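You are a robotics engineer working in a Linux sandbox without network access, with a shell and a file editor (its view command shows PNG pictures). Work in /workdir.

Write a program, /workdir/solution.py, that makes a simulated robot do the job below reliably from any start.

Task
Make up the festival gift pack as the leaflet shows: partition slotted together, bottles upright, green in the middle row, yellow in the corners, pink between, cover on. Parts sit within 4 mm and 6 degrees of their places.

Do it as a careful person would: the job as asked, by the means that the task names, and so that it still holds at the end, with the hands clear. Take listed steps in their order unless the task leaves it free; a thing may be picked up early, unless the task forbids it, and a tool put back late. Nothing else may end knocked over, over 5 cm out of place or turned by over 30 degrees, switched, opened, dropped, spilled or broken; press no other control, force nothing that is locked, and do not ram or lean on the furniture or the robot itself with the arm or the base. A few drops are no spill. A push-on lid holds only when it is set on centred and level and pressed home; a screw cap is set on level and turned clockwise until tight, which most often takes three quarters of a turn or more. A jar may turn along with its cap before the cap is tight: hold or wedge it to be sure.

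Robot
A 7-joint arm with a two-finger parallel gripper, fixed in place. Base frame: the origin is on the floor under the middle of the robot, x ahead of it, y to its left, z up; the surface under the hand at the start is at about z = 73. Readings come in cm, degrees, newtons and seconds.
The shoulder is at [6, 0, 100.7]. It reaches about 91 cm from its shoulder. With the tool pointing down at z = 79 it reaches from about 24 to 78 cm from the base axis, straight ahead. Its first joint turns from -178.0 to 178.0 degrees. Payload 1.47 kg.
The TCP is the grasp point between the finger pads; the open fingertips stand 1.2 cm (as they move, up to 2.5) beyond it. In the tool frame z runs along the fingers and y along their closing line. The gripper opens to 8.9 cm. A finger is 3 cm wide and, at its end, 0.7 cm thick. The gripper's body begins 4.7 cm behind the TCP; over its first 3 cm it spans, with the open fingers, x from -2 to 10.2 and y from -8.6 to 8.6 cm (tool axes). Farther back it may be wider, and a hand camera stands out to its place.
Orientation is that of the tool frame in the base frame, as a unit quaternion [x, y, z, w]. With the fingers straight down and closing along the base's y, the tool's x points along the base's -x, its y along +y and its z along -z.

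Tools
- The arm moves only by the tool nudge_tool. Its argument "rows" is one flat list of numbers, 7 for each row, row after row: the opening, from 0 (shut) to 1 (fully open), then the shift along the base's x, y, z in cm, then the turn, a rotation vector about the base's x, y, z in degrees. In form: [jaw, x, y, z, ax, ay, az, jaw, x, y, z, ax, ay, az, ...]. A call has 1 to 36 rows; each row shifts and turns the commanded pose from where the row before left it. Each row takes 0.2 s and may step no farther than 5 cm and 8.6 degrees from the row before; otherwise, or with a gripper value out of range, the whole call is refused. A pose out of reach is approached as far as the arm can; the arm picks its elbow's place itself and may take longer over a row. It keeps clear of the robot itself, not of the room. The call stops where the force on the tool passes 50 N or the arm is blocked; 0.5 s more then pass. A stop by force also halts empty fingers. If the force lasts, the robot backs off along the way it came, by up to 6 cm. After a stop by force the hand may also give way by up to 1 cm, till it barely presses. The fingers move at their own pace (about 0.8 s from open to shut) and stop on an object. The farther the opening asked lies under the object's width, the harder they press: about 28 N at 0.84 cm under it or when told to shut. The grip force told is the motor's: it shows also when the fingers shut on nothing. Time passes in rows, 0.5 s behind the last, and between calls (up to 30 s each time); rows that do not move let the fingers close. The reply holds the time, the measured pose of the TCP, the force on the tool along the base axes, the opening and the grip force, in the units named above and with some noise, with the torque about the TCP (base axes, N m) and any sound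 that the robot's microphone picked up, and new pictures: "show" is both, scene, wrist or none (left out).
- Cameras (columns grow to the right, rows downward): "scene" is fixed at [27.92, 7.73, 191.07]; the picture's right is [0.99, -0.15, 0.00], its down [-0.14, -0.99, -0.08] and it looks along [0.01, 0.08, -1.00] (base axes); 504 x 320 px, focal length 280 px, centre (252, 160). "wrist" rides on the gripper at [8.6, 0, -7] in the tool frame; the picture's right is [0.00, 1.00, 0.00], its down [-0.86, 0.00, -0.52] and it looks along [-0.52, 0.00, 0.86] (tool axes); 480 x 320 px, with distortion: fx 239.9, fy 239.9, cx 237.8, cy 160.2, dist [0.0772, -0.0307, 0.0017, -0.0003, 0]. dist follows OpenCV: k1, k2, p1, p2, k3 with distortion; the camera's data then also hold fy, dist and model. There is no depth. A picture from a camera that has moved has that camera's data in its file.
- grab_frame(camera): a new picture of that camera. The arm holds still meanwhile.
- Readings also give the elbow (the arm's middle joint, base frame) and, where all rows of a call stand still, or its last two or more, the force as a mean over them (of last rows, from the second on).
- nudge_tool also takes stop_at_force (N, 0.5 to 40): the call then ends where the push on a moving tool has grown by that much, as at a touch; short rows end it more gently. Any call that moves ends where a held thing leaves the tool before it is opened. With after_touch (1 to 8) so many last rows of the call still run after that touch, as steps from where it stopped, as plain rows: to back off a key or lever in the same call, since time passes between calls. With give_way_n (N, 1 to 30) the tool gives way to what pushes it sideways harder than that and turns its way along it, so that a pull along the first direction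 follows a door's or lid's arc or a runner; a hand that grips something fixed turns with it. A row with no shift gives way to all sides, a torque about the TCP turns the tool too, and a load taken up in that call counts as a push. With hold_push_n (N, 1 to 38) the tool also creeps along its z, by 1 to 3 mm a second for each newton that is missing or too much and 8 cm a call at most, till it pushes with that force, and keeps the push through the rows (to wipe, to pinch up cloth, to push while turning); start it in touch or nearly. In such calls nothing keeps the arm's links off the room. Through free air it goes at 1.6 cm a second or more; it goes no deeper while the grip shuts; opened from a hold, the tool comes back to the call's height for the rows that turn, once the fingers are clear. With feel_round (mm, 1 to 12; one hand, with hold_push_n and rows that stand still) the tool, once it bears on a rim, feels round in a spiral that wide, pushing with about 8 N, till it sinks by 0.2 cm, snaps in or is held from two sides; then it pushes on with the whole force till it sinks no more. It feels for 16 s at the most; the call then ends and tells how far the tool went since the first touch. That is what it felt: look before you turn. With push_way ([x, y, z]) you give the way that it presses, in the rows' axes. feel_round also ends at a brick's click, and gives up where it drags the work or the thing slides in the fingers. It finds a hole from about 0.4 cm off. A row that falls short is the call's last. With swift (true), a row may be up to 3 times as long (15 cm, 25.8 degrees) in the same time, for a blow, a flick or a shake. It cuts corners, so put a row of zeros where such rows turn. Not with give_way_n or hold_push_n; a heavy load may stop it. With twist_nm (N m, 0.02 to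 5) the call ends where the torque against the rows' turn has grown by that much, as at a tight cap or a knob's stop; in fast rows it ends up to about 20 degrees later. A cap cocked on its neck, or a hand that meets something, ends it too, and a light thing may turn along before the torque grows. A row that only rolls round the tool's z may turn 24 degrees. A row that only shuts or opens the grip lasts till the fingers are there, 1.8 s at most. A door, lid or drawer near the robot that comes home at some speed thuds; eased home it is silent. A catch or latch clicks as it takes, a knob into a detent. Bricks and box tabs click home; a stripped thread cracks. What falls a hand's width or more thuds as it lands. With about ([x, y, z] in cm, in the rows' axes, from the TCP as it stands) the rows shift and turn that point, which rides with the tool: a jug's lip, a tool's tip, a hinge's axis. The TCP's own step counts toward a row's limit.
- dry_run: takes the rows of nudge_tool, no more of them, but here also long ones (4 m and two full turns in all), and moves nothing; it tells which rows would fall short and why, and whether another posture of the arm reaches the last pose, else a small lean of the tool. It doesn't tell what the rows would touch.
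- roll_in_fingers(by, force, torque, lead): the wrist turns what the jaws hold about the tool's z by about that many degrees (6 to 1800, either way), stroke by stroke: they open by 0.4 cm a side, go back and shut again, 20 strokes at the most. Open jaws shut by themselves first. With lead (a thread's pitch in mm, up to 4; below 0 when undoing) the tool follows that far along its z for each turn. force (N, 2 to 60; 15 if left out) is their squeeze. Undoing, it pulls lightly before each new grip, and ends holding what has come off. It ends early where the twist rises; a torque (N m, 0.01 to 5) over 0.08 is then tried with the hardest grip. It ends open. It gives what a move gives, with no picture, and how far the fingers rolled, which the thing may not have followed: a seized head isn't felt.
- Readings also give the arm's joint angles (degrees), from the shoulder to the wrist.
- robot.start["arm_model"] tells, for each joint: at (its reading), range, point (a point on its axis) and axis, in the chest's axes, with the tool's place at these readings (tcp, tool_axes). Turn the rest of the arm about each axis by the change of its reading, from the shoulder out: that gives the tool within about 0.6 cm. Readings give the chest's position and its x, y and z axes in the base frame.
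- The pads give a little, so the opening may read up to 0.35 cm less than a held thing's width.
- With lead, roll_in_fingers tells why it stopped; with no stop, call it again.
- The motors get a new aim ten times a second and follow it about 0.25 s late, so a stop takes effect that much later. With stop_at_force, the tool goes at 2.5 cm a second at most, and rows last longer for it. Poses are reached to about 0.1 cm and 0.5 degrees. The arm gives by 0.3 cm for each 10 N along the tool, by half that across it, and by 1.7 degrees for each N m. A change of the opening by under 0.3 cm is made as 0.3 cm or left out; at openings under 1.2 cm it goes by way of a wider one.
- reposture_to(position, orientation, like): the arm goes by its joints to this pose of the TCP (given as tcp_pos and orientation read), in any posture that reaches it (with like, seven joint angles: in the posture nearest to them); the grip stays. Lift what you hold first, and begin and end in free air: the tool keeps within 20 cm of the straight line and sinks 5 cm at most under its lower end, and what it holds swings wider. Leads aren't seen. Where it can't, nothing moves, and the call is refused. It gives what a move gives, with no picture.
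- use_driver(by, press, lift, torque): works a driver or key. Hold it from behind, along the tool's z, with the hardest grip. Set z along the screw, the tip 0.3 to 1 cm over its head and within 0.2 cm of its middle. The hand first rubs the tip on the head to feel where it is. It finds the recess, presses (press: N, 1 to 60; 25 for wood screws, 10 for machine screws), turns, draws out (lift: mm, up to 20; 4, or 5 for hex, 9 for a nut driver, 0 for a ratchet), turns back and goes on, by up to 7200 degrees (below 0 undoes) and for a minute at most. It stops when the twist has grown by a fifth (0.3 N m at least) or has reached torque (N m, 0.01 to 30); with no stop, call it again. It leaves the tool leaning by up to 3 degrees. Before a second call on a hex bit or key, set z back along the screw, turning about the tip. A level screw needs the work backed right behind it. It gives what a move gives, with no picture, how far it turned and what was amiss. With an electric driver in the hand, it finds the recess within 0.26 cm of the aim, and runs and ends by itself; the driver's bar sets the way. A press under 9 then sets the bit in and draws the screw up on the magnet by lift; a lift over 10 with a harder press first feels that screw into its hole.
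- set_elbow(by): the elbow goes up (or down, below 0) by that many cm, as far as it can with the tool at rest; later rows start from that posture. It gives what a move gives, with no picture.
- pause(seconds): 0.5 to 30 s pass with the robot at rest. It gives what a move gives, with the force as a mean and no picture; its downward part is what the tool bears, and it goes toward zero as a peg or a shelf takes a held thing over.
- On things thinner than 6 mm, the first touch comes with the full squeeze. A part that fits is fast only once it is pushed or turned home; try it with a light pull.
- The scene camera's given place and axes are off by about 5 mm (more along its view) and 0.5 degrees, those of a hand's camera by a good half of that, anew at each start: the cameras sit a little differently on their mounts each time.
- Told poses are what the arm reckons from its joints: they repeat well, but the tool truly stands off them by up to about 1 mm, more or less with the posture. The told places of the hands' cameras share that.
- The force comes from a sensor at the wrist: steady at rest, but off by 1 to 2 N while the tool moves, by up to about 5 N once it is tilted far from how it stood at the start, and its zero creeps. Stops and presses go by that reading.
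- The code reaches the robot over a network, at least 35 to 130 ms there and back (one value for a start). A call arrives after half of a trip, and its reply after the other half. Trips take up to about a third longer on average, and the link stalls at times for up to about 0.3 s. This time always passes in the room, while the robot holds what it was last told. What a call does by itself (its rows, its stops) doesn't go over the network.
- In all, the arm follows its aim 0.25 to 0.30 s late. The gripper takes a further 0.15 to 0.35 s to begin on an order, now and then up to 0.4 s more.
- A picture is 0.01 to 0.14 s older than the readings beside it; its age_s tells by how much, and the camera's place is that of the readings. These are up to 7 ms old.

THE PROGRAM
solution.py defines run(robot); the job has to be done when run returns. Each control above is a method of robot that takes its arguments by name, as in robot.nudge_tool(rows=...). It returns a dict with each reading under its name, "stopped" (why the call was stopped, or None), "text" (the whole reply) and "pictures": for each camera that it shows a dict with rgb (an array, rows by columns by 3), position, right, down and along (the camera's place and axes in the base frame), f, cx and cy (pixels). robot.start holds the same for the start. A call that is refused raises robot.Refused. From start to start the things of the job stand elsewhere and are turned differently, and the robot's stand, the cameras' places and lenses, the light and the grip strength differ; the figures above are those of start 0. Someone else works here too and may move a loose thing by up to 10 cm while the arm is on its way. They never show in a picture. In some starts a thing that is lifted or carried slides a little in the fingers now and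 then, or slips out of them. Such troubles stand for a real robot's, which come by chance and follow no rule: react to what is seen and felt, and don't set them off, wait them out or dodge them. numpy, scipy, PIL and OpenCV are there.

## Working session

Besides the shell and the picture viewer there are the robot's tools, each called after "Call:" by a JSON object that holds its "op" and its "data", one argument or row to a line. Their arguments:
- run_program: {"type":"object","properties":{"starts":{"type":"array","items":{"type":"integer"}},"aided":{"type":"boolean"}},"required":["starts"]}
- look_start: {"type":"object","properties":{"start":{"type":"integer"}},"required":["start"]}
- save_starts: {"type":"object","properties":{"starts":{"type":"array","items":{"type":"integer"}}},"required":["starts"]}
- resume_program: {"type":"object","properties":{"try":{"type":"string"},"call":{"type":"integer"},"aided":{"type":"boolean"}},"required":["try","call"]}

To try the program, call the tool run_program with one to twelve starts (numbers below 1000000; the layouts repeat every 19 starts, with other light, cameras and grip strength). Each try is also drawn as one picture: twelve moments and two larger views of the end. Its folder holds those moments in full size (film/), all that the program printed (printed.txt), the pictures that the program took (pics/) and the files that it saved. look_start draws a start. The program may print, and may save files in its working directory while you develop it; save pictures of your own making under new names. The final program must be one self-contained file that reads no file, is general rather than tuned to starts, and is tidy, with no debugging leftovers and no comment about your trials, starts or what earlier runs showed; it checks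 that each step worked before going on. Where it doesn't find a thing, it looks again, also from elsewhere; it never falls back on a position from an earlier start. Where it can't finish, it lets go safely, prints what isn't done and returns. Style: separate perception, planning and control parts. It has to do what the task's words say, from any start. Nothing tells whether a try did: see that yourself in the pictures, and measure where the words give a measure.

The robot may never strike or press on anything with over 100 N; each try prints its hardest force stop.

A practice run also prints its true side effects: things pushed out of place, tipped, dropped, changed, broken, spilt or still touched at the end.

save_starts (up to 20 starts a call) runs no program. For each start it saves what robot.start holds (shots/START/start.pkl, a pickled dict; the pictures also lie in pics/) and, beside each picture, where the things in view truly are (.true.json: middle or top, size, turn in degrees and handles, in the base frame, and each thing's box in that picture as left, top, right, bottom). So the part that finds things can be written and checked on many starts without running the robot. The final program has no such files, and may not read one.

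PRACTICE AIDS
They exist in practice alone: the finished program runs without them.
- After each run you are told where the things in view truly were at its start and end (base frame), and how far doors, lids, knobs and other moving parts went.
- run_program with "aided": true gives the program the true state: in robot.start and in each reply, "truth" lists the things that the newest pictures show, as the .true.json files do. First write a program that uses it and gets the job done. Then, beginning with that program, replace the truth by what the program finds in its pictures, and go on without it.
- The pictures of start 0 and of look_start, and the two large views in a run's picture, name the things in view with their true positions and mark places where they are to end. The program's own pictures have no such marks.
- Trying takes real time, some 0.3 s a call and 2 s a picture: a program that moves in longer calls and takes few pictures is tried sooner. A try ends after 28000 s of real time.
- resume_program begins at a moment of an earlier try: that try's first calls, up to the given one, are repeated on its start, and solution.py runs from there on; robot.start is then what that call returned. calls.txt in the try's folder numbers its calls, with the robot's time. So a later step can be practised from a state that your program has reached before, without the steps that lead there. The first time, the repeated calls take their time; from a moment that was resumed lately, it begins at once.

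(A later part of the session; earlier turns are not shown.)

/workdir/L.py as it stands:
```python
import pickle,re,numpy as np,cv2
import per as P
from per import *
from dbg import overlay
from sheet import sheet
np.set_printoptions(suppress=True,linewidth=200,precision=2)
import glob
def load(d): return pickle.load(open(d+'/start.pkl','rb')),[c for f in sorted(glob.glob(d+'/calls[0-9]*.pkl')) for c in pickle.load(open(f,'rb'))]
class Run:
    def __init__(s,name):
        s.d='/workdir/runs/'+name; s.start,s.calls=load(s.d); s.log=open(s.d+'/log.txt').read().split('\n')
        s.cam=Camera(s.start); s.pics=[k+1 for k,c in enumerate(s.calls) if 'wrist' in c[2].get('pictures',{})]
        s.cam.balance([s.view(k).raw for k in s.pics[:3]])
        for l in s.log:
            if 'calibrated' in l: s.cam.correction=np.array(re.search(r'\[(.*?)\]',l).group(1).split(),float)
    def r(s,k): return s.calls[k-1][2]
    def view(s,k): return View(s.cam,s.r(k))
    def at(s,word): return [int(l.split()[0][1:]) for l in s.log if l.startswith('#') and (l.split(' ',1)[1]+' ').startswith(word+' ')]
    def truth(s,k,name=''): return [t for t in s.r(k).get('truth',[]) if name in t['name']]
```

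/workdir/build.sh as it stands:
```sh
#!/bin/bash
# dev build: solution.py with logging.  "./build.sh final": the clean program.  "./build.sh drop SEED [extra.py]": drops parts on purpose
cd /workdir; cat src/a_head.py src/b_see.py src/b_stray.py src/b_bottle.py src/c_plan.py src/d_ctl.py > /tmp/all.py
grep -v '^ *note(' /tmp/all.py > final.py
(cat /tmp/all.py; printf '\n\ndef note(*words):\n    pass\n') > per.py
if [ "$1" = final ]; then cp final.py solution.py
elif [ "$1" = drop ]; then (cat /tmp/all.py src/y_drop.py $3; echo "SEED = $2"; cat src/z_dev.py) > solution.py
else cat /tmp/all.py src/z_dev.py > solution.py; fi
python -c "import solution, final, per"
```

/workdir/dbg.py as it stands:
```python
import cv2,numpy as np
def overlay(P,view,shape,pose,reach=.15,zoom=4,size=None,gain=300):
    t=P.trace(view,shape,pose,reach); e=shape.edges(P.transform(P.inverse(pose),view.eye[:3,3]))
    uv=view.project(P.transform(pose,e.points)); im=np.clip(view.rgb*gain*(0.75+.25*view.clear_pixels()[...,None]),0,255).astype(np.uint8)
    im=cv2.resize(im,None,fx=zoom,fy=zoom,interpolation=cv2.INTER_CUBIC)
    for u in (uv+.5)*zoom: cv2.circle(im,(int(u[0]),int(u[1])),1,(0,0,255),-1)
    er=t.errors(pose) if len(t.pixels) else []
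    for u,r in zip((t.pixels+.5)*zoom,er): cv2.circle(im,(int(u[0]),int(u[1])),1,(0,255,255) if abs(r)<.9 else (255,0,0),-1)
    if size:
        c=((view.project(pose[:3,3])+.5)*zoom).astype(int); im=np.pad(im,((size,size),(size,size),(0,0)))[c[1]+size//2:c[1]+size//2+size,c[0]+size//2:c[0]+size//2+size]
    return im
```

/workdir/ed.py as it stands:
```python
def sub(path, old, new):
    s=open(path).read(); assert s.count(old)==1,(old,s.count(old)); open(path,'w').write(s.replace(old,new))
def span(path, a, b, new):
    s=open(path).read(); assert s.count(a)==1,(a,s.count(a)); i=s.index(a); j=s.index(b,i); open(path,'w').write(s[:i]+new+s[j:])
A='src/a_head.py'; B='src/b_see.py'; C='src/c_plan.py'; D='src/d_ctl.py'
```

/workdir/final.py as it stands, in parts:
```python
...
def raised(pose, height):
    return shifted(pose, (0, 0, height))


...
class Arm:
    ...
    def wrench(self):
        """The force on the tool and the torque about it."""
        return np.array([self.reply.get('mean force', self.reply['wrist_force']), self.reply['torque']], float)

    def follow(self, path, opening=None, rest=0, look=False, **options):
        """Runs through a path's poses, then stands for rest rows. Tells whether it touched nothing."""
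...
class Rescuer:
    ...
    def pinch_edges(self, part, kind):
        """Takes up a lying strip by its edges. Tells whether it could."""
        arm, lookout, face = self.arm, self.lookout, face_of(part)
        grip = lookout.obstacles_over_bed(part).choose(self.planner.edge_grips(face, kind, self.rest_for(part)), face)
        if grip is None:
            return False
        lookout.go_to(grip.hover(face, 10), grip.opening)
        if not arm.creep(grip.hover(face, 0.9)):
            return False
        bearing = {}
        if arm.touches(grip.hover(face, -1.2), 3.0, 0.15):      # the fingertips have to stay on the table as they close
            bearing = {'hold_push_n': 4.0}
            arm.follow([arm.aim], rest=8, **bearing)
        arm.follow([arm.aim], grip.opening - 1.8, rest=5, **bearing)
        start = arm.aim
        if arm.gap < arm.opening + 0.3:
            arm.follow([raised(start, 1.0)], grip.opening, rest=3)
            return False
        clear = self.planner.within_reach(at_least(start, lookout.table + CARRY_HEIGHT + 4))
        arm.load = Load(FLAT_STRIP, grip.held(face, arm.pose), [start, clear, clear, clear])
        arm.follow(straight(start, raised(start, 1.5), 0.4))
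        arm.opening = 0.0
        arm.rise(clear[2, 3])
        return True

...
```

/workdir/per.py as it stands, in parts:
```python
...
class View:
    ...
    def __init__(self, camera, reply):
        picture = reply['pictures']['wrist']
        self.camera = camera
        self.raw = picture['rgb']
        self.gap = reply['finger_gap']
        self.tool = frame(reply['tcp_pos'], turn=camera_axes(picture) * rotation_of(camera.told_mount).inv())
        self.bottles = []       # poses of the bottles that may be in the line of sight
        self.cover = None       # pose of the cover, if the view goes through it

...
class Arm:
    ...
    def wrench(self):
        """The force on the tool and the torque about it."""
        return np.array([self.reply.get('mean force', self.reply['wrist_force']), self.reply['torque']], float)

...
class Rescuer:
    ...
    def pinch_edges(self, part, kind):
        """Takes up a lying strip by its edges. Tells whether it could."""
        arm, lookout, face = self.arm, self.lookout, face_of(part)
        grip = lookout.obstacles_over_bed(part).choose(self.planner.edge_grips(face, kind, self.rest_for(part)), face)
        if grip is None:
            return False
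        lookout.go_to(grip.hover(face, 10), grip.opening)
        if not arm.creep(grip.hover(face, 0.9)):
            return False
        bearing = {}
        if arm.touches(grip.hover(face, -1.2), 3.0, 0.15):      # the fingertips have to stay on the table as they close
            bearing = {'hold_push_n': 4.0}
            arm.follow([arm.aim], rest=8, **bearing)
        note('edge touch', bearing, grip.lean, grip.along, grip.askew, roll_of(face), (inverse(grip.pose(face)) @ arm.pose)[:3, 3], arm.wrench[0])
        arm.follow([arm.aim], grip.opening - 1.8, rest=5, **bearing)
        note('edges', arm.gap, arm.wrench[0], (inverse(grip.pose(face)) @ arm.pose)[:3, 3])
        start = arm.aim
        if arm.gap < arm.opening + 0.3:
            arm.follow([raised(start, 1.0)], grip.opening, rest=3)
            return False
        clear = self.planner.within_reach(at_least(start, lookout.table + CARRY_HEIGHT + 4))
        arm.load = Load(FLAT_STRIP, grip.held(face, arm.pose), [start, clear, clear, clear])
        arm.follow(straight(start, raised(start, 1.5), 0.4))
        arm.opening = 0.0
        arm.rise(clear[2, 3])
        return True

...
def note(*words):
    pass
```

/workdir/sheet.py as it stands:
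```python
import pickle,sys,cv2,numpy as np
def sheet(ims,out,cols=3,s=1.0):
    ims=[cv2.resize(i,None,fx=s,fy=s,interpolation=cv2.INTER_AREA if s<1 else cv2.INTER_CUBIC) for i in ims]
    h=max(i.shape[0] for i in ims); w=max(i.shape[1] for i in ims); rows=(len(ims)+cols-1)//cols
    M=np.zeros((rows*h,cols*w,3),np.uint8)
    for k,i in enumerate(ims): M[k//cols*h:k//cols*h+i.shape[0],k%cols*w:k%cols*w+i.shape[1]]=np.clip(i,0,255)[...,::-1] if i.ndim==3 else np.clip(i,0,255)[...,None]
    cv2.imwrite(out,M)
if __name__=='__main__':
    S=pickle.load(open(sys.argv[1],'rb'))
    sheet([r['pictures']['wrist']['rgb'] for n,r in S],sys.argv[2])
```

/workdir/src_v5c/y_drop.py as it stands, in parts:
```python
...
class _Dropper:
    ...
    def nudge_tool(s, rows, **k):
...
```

View /workdir/v/a.png

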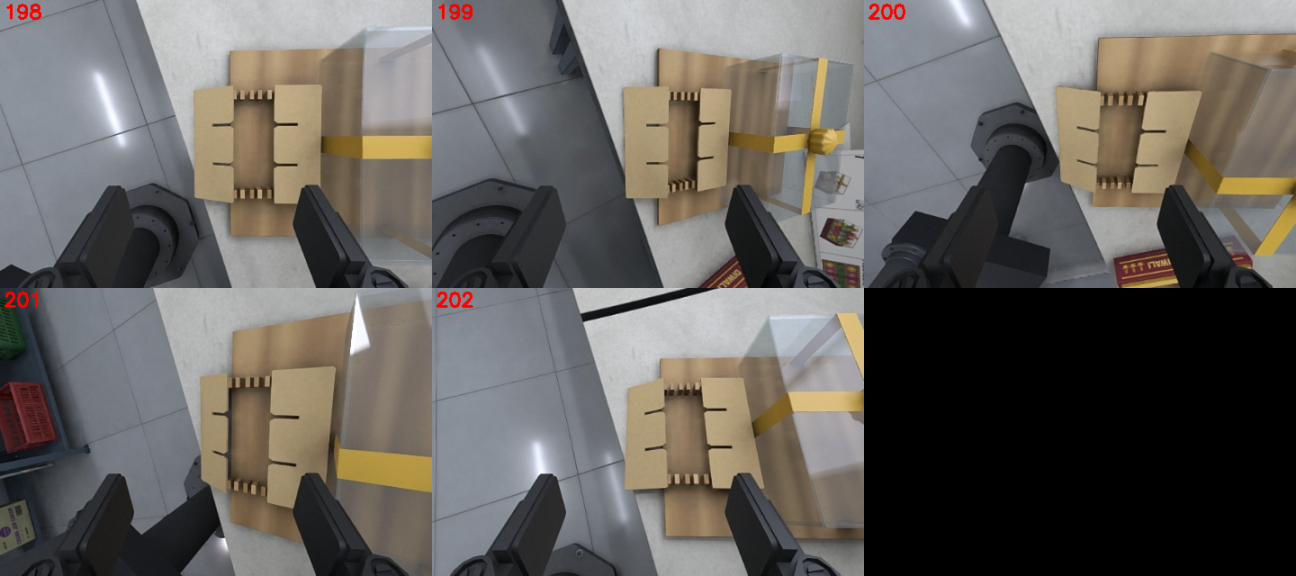

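```bash
cd /workdir; python - <<'E'
# all pinch closings in all recorded runs: force during closing
import glob,re
from L import *
rows=[]
for d in sorted(glob.glob('runs/0[3-5]*')):
    try: log=open(d+'/log.txt').read().split('\n')
    except: continue
    ks=[(int(l.split()[0][1:]),l) for l in log if 'edge touch' in l and l.startswith('#')]
    if not ks: continue
    st,calls=load(d)
    for k,l in ks:
        if k>=len(calls): continue
        c=calls[k]
        l=re.sub(r'\s+',' ',l); l=re.sub(r'(\.\d)\d+',r'\1',l)
        print(d[5:],l[:100].replace("{'hold_push_n': 4.0}",'H').replace('edge touch ',''),'|',round(calls[k-1][2]['finger_gap'],1),c[2]['finger_gap'],c[2].get('mean force'),'dz',round(c[2]['tcp_pos'][2]-calls[k-1][2]['tcp_pos'][2],2), (c[2]['stopped'] or '')[:70])
E
```

```text
030_start11 #276 H 16 0.0 [ 0.1 0. -1.0] [-0.4 1.8 2.8] | 6.9 5.2 [-0.46, 2.25, 3.1] dz 0.0 
030_start6 #197 H 8 -7.5 [-0.0 0.1 0.1] [-0.6 -1.6 3.4 ] | 6.9 5.24 [1.67, -1.13, 4.42] dz 0.3 stopped in row 2: the held thing left the tool; the commanded pose is 
030_start6 #235 H 8 -7.5 [ 0.0 -0.0 0.2] [-0.6 -1.4 3.9] | 7.0 5.27 [1.02, -0.46, 5.3] dz 0.26 stopped in row 4: the held thing left the tool; the commanded pose is 
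030_start7 #163 {} 8 -9.4 [-0.2 0.1 1.2 ] [1.3 0.1 0.3] | 6.9 5.99 [1.3, 0.06, 0.55] dz 0.02 
030_start7 #234 H 0 0.0 [ 0.2 -0.0 -0.0] [ 0.7 -1.5 3.7] | 7.0 5.24 [-0.37, -1.28, 4.83] dz 0.12 stopped in row 5: the held thing left the tool; the commanded pose is 
030_start7 #265 H 0 0.0 [0.1 0.0 0.0] [ 0.4 -1.4 3.4] | 7.0 5.24 [0.01, -1.03, 4.27] dz 0.03 
030_start7 #303 H 0 0.0 [ 0.1 0.0 -0.0] [-0.0 -0.6 3.9] | 6.9 5.29 [0.91, -1.93, 4.47] dz -0.04 
030_start7 #341 H 0 0.0 [ 0.0 -0.0 -0.1] [ 0.1 -0.8 3.8] | 7.0 5.21 [0.01, -0.54, 3.76] dz -0.07 
030_start7 #379 H 0 0.0 [ 0.1 0.0 -0.0] [ 0.4 -0.9 3.8 ] | 6.9 5.21 [0.42, -0.06, 4.52] dz 0.0 
030_start7 #417 H 0 0.0 [ 0.1 0. -0.0] [ 0.8 -1.0 3.7] | 7.0 5.4 [0.2, -1.5, 4.23] dz 0.06 stopped in row 2: the held thing left the tool; the commanded pose is 
030_start7 #448 H 0 0.0 [ 0.1 -0.0 -0.0] [ 0.2 -0.8 3.4] | 6.9 5.29 [1.3, -0.51, 4.4] dz 0.03 stopped in row 6: the held thing left the tool; the commanded pose is 
032_start11 #171 H 0 0.0 -14.4 28.4 [-0.0 0.0 0.1] [ 0.4 -1.6 3.8] | 6.7 5.89 [-1.05, -1.85, 3.68] dz 0.12 
032_start12 #104 H 0 -9.4 0.2 6.7 [-0.1 -0.0 0.9] [-0.6 -1.2 3.8] | 6.9 6.02 [-0.18, 0.64, 4.24] dz 0.19 
032_start12 #145 H 0 -9.4 -0.0 7.0 [-0.0 0.0 0.9] [-1.1 -1.4 3.7] | 6.9 6.02 [0.03, -1.46, 4.33] dz 0.19 
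032_start12 #192 H 0 9.4 2.4 -9.4 [-0.1 -0.0 0.8] [ 0.0 -1.2 3.2] | 6.9 6.02 [0.15, -0.14, 4.46] dz 0.21 
032_start12 #240 H 0 -9.4 -2.1 9.1 [-0.2 0.0 0.9] [-0.1 -1.7 3.6] | 6.9 6.02 [0.12, -0.93, 4.25] dz 0.23 
032_start12 #281 H 0 -9.4 -1.4 8.4 [-0.2 0.0 0.9] [-0.6 -1.6 3.8] | 6.9 6.02 [-0.13, -2.94, 4.11] dz 0.21 
032_start12 #322 H -8 -9.4 1.2 5.8 [0.0 0.1 0.9] [-0.3 -1.2 2.5 ] | 6.9 6.02 [-0.59, -0.96, 3.69] dz 0.22 
032_start12 #363 H 0 -9.4 1.9 5.0 [-0.1 0.0 0.9] [-1.5 -2.3 3.7] | 6.9 6.02 [0.3, -1.98, 3.87] dz 0.23 
032_start12 #404 H 0 -9.4 0.6 6.3 [-0.1 0.0 0.9] [-1.4 -1.7 3.6 ] | 6.9 6.02 [-0.46, -2.04, 4.28] dz 0.18 
032_start12 #445 H 0 -9.4 0.0 6.9 [-0.2 0.0 1.0] [-0.8 -2.2 3.6] | 6.9 6.02 [-0.22, -1.16, 4.29] dz 0.21 
032_start4 #63 {} 0 0.0 12.1 -12.1 [ 0.1 -0.1 1.1] [-0.3 -0.3 0. ] | 6.8 5.89 [-0.39, -0.52, 0.55] dz 0.03 
032_start4 #337 {} 0 0.0 1.3 -1.3 [ 0.1 -0.0 1.3] [-0.9 -0.8 -0.9] | 6.9 5.97 [-0.9, -0.83, -0.62] dz 0.02 
032_start7 #158 {} 8 -7.5 3.1 -3.1 [-0.2 -0.0 1.3] [1.4 0.5 0.5] | 6.9 5.97 [1.42, 0.45, 0.56] dz 0.01 
032_start7 #369 {} 0 0.0 -0.1 0.1 [-0.0 -0.0 1.2] [1.4 0.3 1. ] | 6.9 5.99 [1.42, 0.14, 1.48] dz 0.02 
043_start5 #138 {} 0 0.0 0.9 -0.9 [ 0.0 -0.0 1.2] [-0.3 -0.3 -0.1] | 6.9 6.01 [-0.17, 0.0, 0.14] dz 0.02 
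045_start0 #73 H 0 0.0 -2.5 2.5 [0.0 0.0 0.3] [-0.3 0.4 3.3] | 6.9 6.0 [-1.01, 0.01, 4.75] dz 0.29 
045_start8 #66 H 0 0.0 2.7 -2.7 [-0.1 -0.0 0.4] [0.4 1.1 3.3] | 6.9 6.02 [-0.94, 0.58, 4.9] dz 0.25 
045_start8 #164 H 8 2.7 -0.3 0.3 [-0.0 0.0 0.3 ] [0.2 1.2 3.4] | 6.9 6.05 [-1.0, 0.97, 3.76] dz 0.22 
045_start8 #236 H 0 0.0 0.2 -0.2 [-0.0 -0.0 0.5] [-0.4 -0.1 3.5] | 6.9 6.02 [0.95, 1.02, 3.99] dz 0.23 
046_start1 #171 H 0 6.8 -0.0 14.0 [ 0.0 0.2 -0.7] [ 0.5 -1.2 3.4] | 7.0 5.15 [2.36, 1.63, 6.34] dz 0.51 
046_start1 #207 H 0 6.8 0.9 13.0 [ 0.0 0.2 -0.8] [ 0.2 -1.1 3.5] | 6.9 5.25 [2.89, 1.37, 6.6] dz 0.52 
046_start1 #243 H 0 6.8 2.7 11.2 [-0. 0.1 -0.8] [ 0.5 -1.1 3.3] | 7.0 5.15 [2.68, 1.68, 5.84] dz 0.51 
046_start1 #279 H 0 6.8 -1.9 8.9 [-0.1 0.1 -1.1] [ 1.2 -1.0 3.6] | 7.0 5.12 [2.85, 1.45, 6.06] dz 0.47 
046_start1 #315 H 0 6.8 -0.8 7.8 [-0.0 0.1 -1.1 ] [ 0.4 -0.5 3.5] | 6.9 5.25 [2.37, 1.77, 5.65] dz 0.5 
046_start1 #351 H 0 6.8 0.9 13.0 [ 0.0 0.1 -0.7] [ 0.5 -1.1 3.4] | 7.0 5.15 [2.85, 1.82, 6.63] dz 0.52 
046_start1 #387 H 0 6.8 -2.1 9.1 [-0.0 0.1 -1.1] [ 0.2 -0.2 3.5] | 7.0 5.15 [2.29, 2.02, 5.96] dz 0.54 
046_start1 #423 H 0 6.8 -2.3 9.3 [-0. 0.4 -0.9] [ 0.6 -0.4 3.2] | 7.0 5.15 [2.63, 1.27, 6.39] dz 0.6 
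046_start1 #459 H 0 6.8 -2.0 9.0 [-0.0 0.1 -1.1] [ 0.6 -0.3 3.6] | 7.0 5.2 [2.73, 2.01, 5.97] dz 0.52 
046_start11 #299 H 0 0.0 14.4 -28.4 [-0.0 0.0 0.1] [ 0.1 -1.4 3.7] | 6.8 5.84 [-1.24, -0.96, 3.93] dz 0.14 
046_start14 #217 H 8 -5.4 13.6 -27.6 [ 0.1 -0.0 -0.8] [ 0.2 -1.8 3.4] | 6.7 5.05 [1.86, 1.28, 6.02] dz 0.53 
046_start14 #253 H 0 -6.8 14.5 -28.5 [ 0.1 0.0 -0.6] [ 0.0 -1.3 3.4] | 6.7 5.05 [2.99, 1.23, 6.46] dz 0.57 
046_start14 #376 {} 24 0.0 -0.3 0.3 [-0.5 -0.0 1.1] [ 0.4 -0.7 1. ] | 6.9 6.01 [0.43, -0.6, 1.24] dz 0.03 
046_start16 #81 H 0 -9.4 -1.7 -5.3 [-0.0 0.2 -0.1] [-1.4 -0.8 3.6] | 6.9 5.2 [-2.42, 1.76, 4.31] dz 0.3 
046_start16 #152 H 0 9.4 3.6 3.3 [-0.0 0.2 -0.2] [-0.5 -1.6 3.8] | 6.9 5.15 [-1.79, 1.33, 4.38] dz 0.26 
046_start16 #189 H -8 9.4 -2.8 2.8 [-0.0 0.0 0.1 ] [-0.2 -2.2 3.7] | 6.9 6.0 [0.76, -1.04, 3.94] dz 0.25 
046_start16 #231 H -8 9.4 -2.7 2.7 [-0.0 0.0 0.1] [-1.4 -2.3 3.6] | 6.9 6.0 [0.81, -1.39, 4.1] dz 0.26 
046_start16 #273 H -8 9.4 -2.8 2.8 [0. 0.0 0.1] [-0.6 -2.7 3.6] | 6.9 6.0 [1.1, -1.7, 3.68] dz 0.24 
046_start16 #315 H 0 9.4 -2.9 2.9 [-0.1 -0.0 0.3] [-0.3 -2.7 3.9] | 6.9 6.0 [2.4, -2.71, 4.32] dz 0.23 
046_start16 #357 H -8 9.4 -2.7 2.7 [-0.0 0.0 0.1] [-1.3 -3.2 3.5] | 6.9 6.0 [-0.52, -2.22, 4.24] dz 0.27 
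046_start16 #399 H 0 9.4 -3.5 3.5 [-0.0 -0. 0.3] [-0.4 -2.5 4.0] | 6.9 6.0 [0.4, -1.54, 4.47] dz 0.2 
046_start3 #260 H 24 6.8 1.9 -1.9 [-0.3 0.1 0.6] [2.1 0.1 2.7] | 7.0 6.08 [2.67, 1.39, 4.46] dz 0.26 
046_start4 #213 H 0 0.0 -0.1 7.1 [-0.0 0.0 0.5] [-0.2 -1.9 3.8] | 7.0 5.21 [-2.75, -0.93, 3.77] dz 0.27 
046_start4 #277 H 0 5.4 3.4 -3.4 [-0.0 -0.0 0.3] [-0.2 -2.8 3.8] | 6.9 6.04 [-5.24, -5.52, 4.57] dz 0.23 
047_start1 #161 H 8 -5.4 14.6 -28.6 [ 0.1 0.2 -0.6 ] [-0.0 -1.1 2.9] | 6.7 5.04 [2.89, 2.45, 5.82] dz 0.46 
047_start1 #197 H 8 -5.4 14.3 -28.3 [ 0.2 0.1 -0.5] [ 0.4 -1.4 3.3] | 6.8 5.04 [3.09, 1.7, 6.04] dz 0.52 
047_start1 #234 H 8 5.4 -14.2 28.2 [ 0.2 0.1 -0.6 ] [ 0.2 -1.3 3.2] | 6.8 5.04 [3.2, 2.2, 6.05] dz 0.48 
047_start1 #269 H 0 6.8 -2.8 9.8 [ 0.0 0.4 -1.0] [ 0.6 -0.6 3.1] | 7.0 5.15 [2.58, 1.63, 6.3] dz 0.56 
047_start1 #305 H 0 6.8 -2.2 9.2 [-0.0 0.1 -1.0] [ 0.8 -0.5 3.5] | 7.0 5.15 [2.86, 1.75, 5.94] dz 0.54 
047_start1 #341 H 0 6.8 -2.0 9.0 [-0.0 0.4 -0.9] [ 0.5 -0.6 3.3] | 7.0 5.15 [2.69, 1.4, 6.21] dz 0.61 
047_start1 #377 H 0 6.8 -2.5 9.5 [-0.0 0.4 -1.0] [ 0.3 -0.4 3.2] | 7.0 5.15 [2.47, 1.26, 5.86] dz 0.57 
047_start1 #413 H 0 6.8 -3.2 10.2 [-0.0 0.1 -1.1] [ 0.6 -0.4 3.7] | 7.0 5.12 [2.57, 1.78, 5.99] dz 0.5 
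047_start1 #449 H 8 6.8 -2.0 9.0 [ 0.1 0.4 -1.0] [ 0.8 -0.6 3.2] | 7.0 5.15 [3.3, 1.18, 6.35] dz 0.6 
047_start14 #230 H 8 -6.8 7.3 -28.3 [ 0.1 -0.0 -0.0] [-0.0 -1.1 3.5] | 6.9 5.21 [0.66, -0.2, 4.84] dz 0.41 
047_start14 #377 H 0 6.8 1.1 5.8 [ 0.0 0.0 -1.1] [-0.1 -0.8 4.0] | 6.9 5.15 [1.6, 0.68, 5.89] dz 0.46 
047_start14 #413 H 0 6.8 0.7 6.2 [ 0.0 0.0 -1.1] [-0.0 -1.1 3.7] | 7.0 5.21 [1.8, 0.0, 5.77] dz 0.46 
047_start14 #449 H 0 6.8 0.2 6.7 [ 0.0 0.1 -1.0] [ 0.1 -1.8 3.6 ] | 7.0 5.24 [2.47, 0.49, 6.13] dz 0.53 
047_start14 #486 H 0 6.8 -0.1 7.1 [ 0.0 0.0 -1.1] [-0.6 -1.0 3.7] | 7.0 5.21 [1.69, 0.31, 5.58] dz 0.45 
047_start16 #253 H 8 -9.4 -2.6 2.6 [ 0.1 -0.0 0.1] [-0.6 -2.8 3.3] | 6.9 6.0 [0.28, -1.65, 4.16] dz 0.25 
047_start16 #295 H 8 -9.4 -3.4 3.4 [ 0.1 -0.0 0.1 ] [-0.5 -2.6 3.0] | 6.9 6.0 [1.25, 0.27, 3.96] dz 0.23 
047_start16 #337 H 8 -9.4 -3.5 3.5 [ 0.0 -0.0 0.1] [-0.9 -3.0 3.5 ] | 6.9 6.0 [0.01, -1.83, 4.19] dz 0.24 
047_start16 #379 H 8 -9.4 -3.6 3.6 [ 0.0 -0.0 0.1] [-1.1 -3.0 3.3] | 7.0 6.0 [-1.03, -1.84, 3.93] dz 0.21 
047_start16 #421 H 8 -9.4 -2.6 2.6 [ 0.0 -0.0 0.1] [-1.0 -2.3 3.1] | 7.0 6.0 [-0.4, -1.97, 4.24] dz 0.24 
048_start12 #227 {} 16 -4.0 -0.7 0.7 [-0.3 -0.0 1.0] [-0.8 -0.1 2.1] | 6.9 6.02 [0.6, -0.86, 1.16] dz -0.06 
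048_start16 #151 H 16 9.4 -0.1 0.1 [-0.2 0.0 0.2] [0.2 0.8 3.6 ] | 6.9 6.0 [-0.19, 1.04, 4.33] dz 0.22 
048_start16 #282 H 8 0.0 -7.6 7.6 [-0.1 -0.0 0.3] [ 0.7 -1.4 3.0] | 7.0 5.2 [1.72, -0.86, 5.09] dz 0.46 
048_start16 #349 H 8 0.0 7.4 -7.4 [-0.0 -0.0 0.9] [-0.2 -3.2 3.7] | 7.0 6.05 [-0.25, -0.61, 4.44] dz 0.3 
048_start16 #418 H 0 -1.3 0.5 -7.5 [-0.1 -0.1 0.6] [-0.0 -2.9 3.2] | 7.0 6.0 [-0.66, -1.84, 4.3] dz 0.25 
053_start11 #301 H -8 5.4 -0.8 14.8 [0.0 0.0 0.5] [-0.5 -1.3 3.6] | 7.0 6.05 [-0.77, -1.38, 3.48] dz 0.07 
053_start15 #361 {} 0 6.8 -7.2 0.2 [ 0.1 -0.0 1.2] [-0.3 0.2 0.5] | 6.9 6.02 [-0.37, 0.24, 0.56] dz 0.02 
053_start2 #361 H 0 -6.8 -1.6 1.6 [ 0. -0.0 0.5] [-0.6 -1.2 3.9 ] | 6.9 6.03 [0.51, 0.47, 4.15] dz 0.24 
053_start2 #660 H 8 -4.0 4.6 -4.6 [-0.0 0.0 0.0] [-0.1 0.9 3.6] | 6.9 6.0 [-2.12, 0.28, 4.69] dz 0.17 
053_start4 #242 H 0 -9.4 0.3 -0.3 [ 0.0 -0.0 0.8] [-1.4 -1.5 3.5] | 6.9 6.0 [-0.13, -1.35, 4.83] dz 0.23 
053_start4 #400 H 0 0.0 8.8 -1.8 [ 0.2 -0. 0.5] [-1.5 -0.8 2.7] | 7.0 6.0 [-2.59, -1.89, 3.83] dz 0.13 
053_start4 #546 H 0 0.0 -3.1 3.1 [0.0 0. 0.7] [-1.4 -3.3 3.7] | 6.9 6.0 [-1.58, -0.66, 4.49] dz 0.21 
053_start4 #609 H 0 0.0 3.0 -3.0 [0.1 0.0 0.7] [-0.5 -3.2 4.2] | 7.0 6.0 [0.68, -0.9, 4.36] dz 0.25 
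053_start7 #208 H 0 0.0 -20.3 27.3 [0.0 0.0 0.4] [ 1.5 -0.4 3.5] | 6.5 4.97 [2.82, -0.78, 8.12] dz 0.73 stopped in row 6: the force on the tool passed its limit at 90 N (the 
053_start7 #301 {} 0 -1.3 2.1 -2.1 [ 0.1 -0. 1.2] [1.5 0.1 0.6] | 6.9 5.97 [1.66, -0.19, 0.64] dz 0.0 
053_start7 #440 H 0 0.0 3.1 -3.1 [ 0.0 -0.0 0.7 ] [ 1.7 -0.9 3.4] | 6.9 5.99 [1.93, -0.79, 4.73] dz 0.27 
053_start7 #475 H 0 0.0 7.0 -0.0 [ 0.0 -0.1 0.8] [ 0.9 -0.7 3.5] | 6.9 5.97 [1.14, 0.63, 4.67] dz 0.19 
```

```bash
cd /workdir; cat > solution.py <<'E'
import numpy as np
def run(robot):
    print(robot.start['text'])
    g=6.5
    while g>4.6:
        g-=0.32
        r=robot.nudge_tool(rows=[g/8.88,0,0,0,0,0,0]*4,hold_push_n=4.0,show='wrist')
        print(round(g,2),r['finger_gap'],r['gripper_force'],r['tcp_pos'],r['wrist_force'],r.get('mean force'),r['torque'],r['stopped'])
E
```

```text
(no output)
```

Call:
{"op": "resume_program", "data": {
  "try": "053_start7",
  "call": 208,
  "aided": true
}}

```text
start 7: the program ran to its end; ended at 478 s after 6 calls; force stops 1, the hardest at 98 N; side effects: gift cross is still touched; picture: runs/054_start7/film.png
truly, at the start (base frame, cm): gift pack base middle [40.9, 34.5, 76.0], turned -134.0 degrees; gift pack cover middle [28.0, 64.9, 79.5], turned -63.0 degrees; long partition strip middle [16.3, 58.9, 76.8], turned -63.0 degrees; long partition strip middle [18.4, 60.0, 76.8], turned -63.0 degrees; short partition strip middle [10.2, 55.8, 76.8], turned -63.0 degrees; short partition strip middle [12.3, 56.8, 76.8], turned -63.0 degrees; short partition strip middle [14.3, 57.9, 76.8], turned -63.0 degrees; mango sherbet bottle middle [57.6, 4.7, 80.0], turned -44.0 degrees; rose sherbet bottle middle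 [63.5, 0.8, 80.0], turned 59.0 degrees; rose sherbet bottle middle [69.3, 5.8, 80.0], turned 41.0 degrees; mango sherbet bottle middle [64.0, 11.9, 80.0], turned 50.0 degrees; khus sherbet bottle middle [53.0, 12.9, 80.0], turned 14.0 degrees; khus sherbet bottle middle [58.7, 17.9, 80.0], turned 59.0 degrees; khus sherbet bottle middle [64.5, 22.9, 80.0], turned 41.0 degrees; khus sherbet bottle middle [70.2, 27.9, 80.0], turned 23.0 degrees; mango sherbet bottle middle [69.7, 16.9, 80.0], turned 32.0 degrees
truly, at the end (base frame, cm): gift pack base middle [40.9, 34.6, 76.0], turned -134.0 degrees; gift pack cover middle [28.0, 64.9, 79.5], turned -63.0 degrees; long partition strip middle [38.9, 36.5, 76.8], turned -134.0 degrees; long partition strip middle [42.8, 32.8, 76.8], turned -134.0 degrees; short partition strip middle [7.2, 54.3, 74.7], turned -63.0 degrees; short partition strip middle [40.8, 34.6, 76.8], turned 136.0 degrees; short partition strip middle [17.0, 59.2, 75.7], turned -63.0 degrees; mango sherbet bottle middle [57.6, 4.7, 80.0], turned -44.0 degrees; rose sherbet bottle middle [63.5, 0.8, 80.0], turned 59.0 degrees; rose sherbet bottle middle [69.3, 5.8, 80.0], turned 41.0 degrees; mango sherbet bottle middle [64.0, 11.9, 80.0], turned 50.0 degrees; khus sherbet bottle middle [53.0, 12.9, 80.0], turned 14.0 degrees; khus sherbet bottle middle [58.7, 17.9, 80.0], turned 59.0 degrees; khus sherbet bottle middle [64.5, 22.9, 80.0], turned 41.0 degrees; khus sherbet bottle middle [70.2, 27.9, 80.0], turned 23.0 degrees; mango sherbet bottle middle [69.7, 16.9, 80.0], turned 32.0 degrees
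time_s: 467.3
tcp_pos: [7.13, 54.37, 75.41]
orientation: [0.52, 0.852, 0.05, 0.029]
wrist_force: [1.3, -1.0, 4.3]
mean force: [1.53, -0.48, 3.59]
torque: [-0.13, 0.35, 0.05]
finger_gap: 6.51
gripper_force: 1.0
joint angles: [88.8, 30.8, 1.5, 114.0, -12.2, 32.7, -17.1]
elbow: [6.3, 19.5, 123.2]
joints allow a turn about the tool's z of: [130.0, -190.0]
chest position: [0.01, -0.01, 100.69]
chest axes: [[1.0, 0.0, 0.0], [0.0, 1.0, 0.0001], [0.0, -0.0001, 1.0]]
6.18 6.29 1.5 [7.0, 54.31, 75.47] [1.0, -2.7, 5.9] [1.43, -1.66, 4.72] [-0.07, 0.46, 0.1] None
5.86 5.91 0.9 [7.03, 54.35, 75.54] [1.2, -0.6, 4.4] [0.76, -1.15, 4.43] [-0.09, 0.28, 0.02] None
5.54 6.56 1.0 [7.15, 54.32, 75.45] [1.2, -1.0, 2.3] [1.3, -0.33, 4.26] [-0.1, 0.29, 0.02] stopped in row 4: the held thing left the tool; the commanded pose is now the measured one
5.22 5.64 18.3 [7.21, 54.33, 75.64] [1.4, 0.6, 2.1] [1.54, -0.84, 4.03] [0.18, 0.24, -0.02] None
4.9 5.64 22.2 [7.2, 54.33, 75.63] [1.5, -0.7, 5.2] [1.61, -0.97, 4.42] [-0.26, 0.15, 0.03] None
4.58 4.24 0.0 [7.45, 54.69, 76.57] [2.6, -0.6, 4.1] [2.03, -1.18, 6.28] [-0.12, 0.25, -0.02] stopped in row 4: the force on the tool passed its limit at 98 N (the readings are from after the stop); the commanded pose is now the measured one
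```

```bash
cd /workdir; python - <<'E'
import glob,re
from L import *
out=[]
for d in sorted(glob.glob('runs/0[3-5]*')):
    try: log=open(d+'/log.txt').read().split('\n')
    except: continue
    ks=[(int(l.split()[0][1:]),l) for l in log if 'edge touch' in l and l.startswith('#')]
    if not ks: continue
    st,calls=load(d)
    for k,l in ks:
        if k>=len(calls): continue
        c=calls[k]
        out.append((round(c[2]['finger_gap']-c[1]['rows'][0]*8.88,2),c[2]['finger_gap'],c[2]['gripper_force']))
print(sorted(out))
E
grep -n "gripper_force" src/*.py | cut -c1-150
```

```text
[(0.0, 5.2, 0.1), (0.01, 5.21, 0.4), (0.01, 5.21, 0.5), (0.02, 5.12, 1.7), (0.03, 5.12, 3.0), (0.04, 5.24, 0.1), (0.04, 5.24, 0.4), (0.04, 5.24, 0.6), (0.05, 5.15, 0.9), (0.05, 5.15, 1.5), (0.05, 5.15, 1.8), (0.05, 5.15, 2.2), (0.05, 5.15, 2.5), (0.05, 5.15, 2.6), (0.05, 5.15, 2.8), (0.06, 5.15, 1.7), (0.06, 5.15, 2.0), (0.06, 5.15, 2.7), (0.06, 5.15, 2.7), (0.06, 5.15, 3.0), (0.07, 5.27, 0.1), (0.09, 5.29, 0.7), (0.09, 5.29, 1.0), (0.1, 5.2, 1.7), (0.1, 5.2, 1.9), (0.11, 5.21, 1.0), (0.11, 5.21, 1.2), (0.11, 5.21, 1.3), (0.12, 5.04, 2.8), (0.12, 5.05, 2.0), (0.13, 5.04, 2.8), (0.14, 5.04, 2.8), (0.14, 5.05, 2.4), (0.14, 5.24, 2.0), (0.15, 5.2, 3.6), (0.15, 5.25, 1.9), (0.15, 5.25, 2.1), (0.16, 5.21, 3.6), (0.2, 5.4, 1.5), (0.24, 4.97, 0.2), (0.79, 5.99, 27.6), (0.87, 5.97, 27.6), (0.87, 5.97, 27.8), (0.88, 5.97, 27.7), (0.89, 5.99, 22.6), (0.9, 5.99, 22.4), (0.9, 6.0, 20.6), (0.9, 6.0, 21.7), (0.9, 6.0, 22.7), (0.91, 6.0, 19.4), (0.91, 6.0, 19.9), (0.91, 6.0, 20.2), (0.91, 6.0, 20.4), (0.91, 6.0, 21.0), (0.91, 6.0, 21.1), (0.91, 6.0, 21.7), (0.91, 6.0, 21.7), (0.91, 6.0, 21.9), (0.91, 6.0, 22.4), (0.91, 6.0, 22.8), (0.91, 6.0, 23.6), (0.91, 6.0, 25.2), (0.91, 6.0, 27.6), (0.91, 6.01,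 17.5), (0.91, 6.01, 27.2), (0.92, 5.89, 22.4), (0.92, 5.97, 22.7), (0.92, 6.0, 23.1), (0.92, 6.02, 22.5), (0.92, 6.02, 23.1), (0.92, 6.02, 25.2), (0.92, 6.02, 27.1), (0.92, 6.02, 27.1), (0.92, 6.02, 27.3), (0.92, 6.02, 27.3), (0.92, 6.02, 27.3), (0.92, 6.02, 27.4), (0.92, 6.02, 27.5), (0.93, 5.84, 17.3), (0.93, 6.02, 22.5), (0.93, 6.02, 27.2), (0.93, 6.03, 27.6), (0.95, 6.04, 23.2), (0.95, 6.05, 20.5), (0.95, 6.05, 27.1), (0.97, 6.0, 22.8), (0.97, 6.02, 27.5), (0.98, 5.89, 17.7), (0.98, 6.08, 24.6), (1.0, 6.05, 21.3)]
src/z_dev.py:26:            extra = [l for l in r['text'].split('\n') if l.split(':')[0] not in ('time_s','tcp_pos','orientation','wrist_force','torqu
```

```bash
cd /workdir; cat > e_tmp.py <<'E'
from ed import *
sub(D,"""        arm.follow([arm.aim], grip.opening - 1.8, rest=5, **bearing)
""","""        arm.follow([arm.aim], grip.opening - 1.35, rest=5, **bearing)   # lightly, so that it doesn't spring out
""")
sub(D,"""        if arm.gap < arm.opening + 0.3:
            arm.follow([raised(start, 1.0)]""","""        if arm.reply['gripper_force'] < 8.0:
            arm.follow([raised(start, 1.0)]""")
sub(D,"note('edges', arm.gap, arm.wrench[0]","note('edges', arm.gap, arm.reply['gripper_force'], arm.wrench[0]")
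E
python e_tmp.py; python mkres.py 053_start7 186 && ./build.sh drop 1 src/x_res.py; awk 'length>120' final.py
```

```text
[0, 1, 2] []
```

Call:
{"op": "resume_program", "data": {
  "try": "053_start7",
  "call": 186,
  "aided": true
}}

```text
start 7: the program ran to its end; ended at 541 s after 52 calls; force stops 0; side effects: none; picture: runs/055_start7/film.png
truly, at the start (base frame, cm): gift pack base middle [40.9, 34.5, 76.0], turned -134.0 degrees; gift pack cover middle [28.0, 64.9, 79.5], turned -63.0 degrees; long partition strip middle [16.3, 58.9, 76.8], turned -63.0 degrees; long partition strip middle [18.4, 60.0, 76.8], turned -63.0 degrees; short partition strip middle [10.2, 55.8, 76.8], turned -63.0 degrees; short partition strip middle [12.3, 56.8, 76.8], turned -63.0 degrees; short partition strip middle [14.3, 57.9, 76.8], turned -63.0 degrees; mango sherbet bottle middle [57.6, 4.7, 80.0], turned -44.0 degrees; rose sherbet bottle middle [63.5, 0.8, 80.0], turned 59.0 degrees; rose sherbet bottle middle [69.3, 5.8, 80.0], turned 41.0 degrees; mango sherbet bottle middle [64.0, 11.9, 80.0], turned 50.0 degrees; khus sherbet bottle middle [53.0, 12.9, 80.0], turned 14.0 degrees; khus sherbet bottle middle [58.7, 17.9, 80.0], turned 59.0 degrees; khus sherbet bottle middle [64.5, 22.9, 80.0], turned 41.0 degrees; khus sherbet bottle middle [70.2, 27.9, 80.0], turned 23.0 degrees; mango sherbet bottle middle [69.7, 16.9, 80.0], turned 32.0 degrees
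truly, at the end (base frame, cm): gift pack base middle [40.9, 34.6, 76.0], turned -134.0 degrees; gift pack cover middle [27.5, 64.6, 79.5], turned -62.0 degrees; long partition strip middle [39.0, 36.5, 76.8], turned -134.0 degrees; long partition strip middle [42.8, 32.8, 76.8], turned -134.0 degrees; short partition strip middle [44.6, 38.4, 76.8], turned 136.0 degrees; short partition strip middle [40.9, 34.6, 76.8], turned 136.0 degrees; short partition strip middle [17.0, 59.2, 75.7], turned -63.0 degrees; mango sherbet bottle middle [57.6, 4.7, 80.0], turned -44.0 degrees; rose sherbet bottle middle [63.5, 0.8, 80.0], turned 59.0 degrees; rose sherbet bottle middle [69.3, 5.8, 80.0], turned 41.0 degrees; mango sherbet bottle middle [64.0, 11.9, 80.0], turned 50.0 degrees; khus sherbet bottle middle [53.0, 12.9, 80.0], turned 14.0 degrees; khus sherbet bottle middle [58.7, 17.9, 80.0], turned 59.0 degrees; khus sherbet bottle middle [64.5, 22.9, 80.0], turned 41.0 degrees; khus sherbet bottle middle [70.2, 27.9, 80.0], turned 23.0 degrees; mango sherbet bottle middle [69.7, 16.9, 80.0], turned 32.0 degrees
The gift pack is made up.
```

```bash
cd /workdir; cp -r src src_v5d; ./build.sh final; python unused.py; grep -n -E "note\(|truth|TRUTH|open\(|pickle|import " solution.py; wc -l solution.py
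```

```text
unused arg edges eye
unused arg edges eye
7:import contextlib
8:import functools
9:import itertools
10:import math
11:from dataclasses import dataclass, replace
13:import cv2
14:import numpy as np
15:from scipy.ndimage import gaussian_filter1d, map_coordinates
16:from scipy.optimize import least_squares
17:from scipy.spatial.transform import Rotation
2536 solution.py
```

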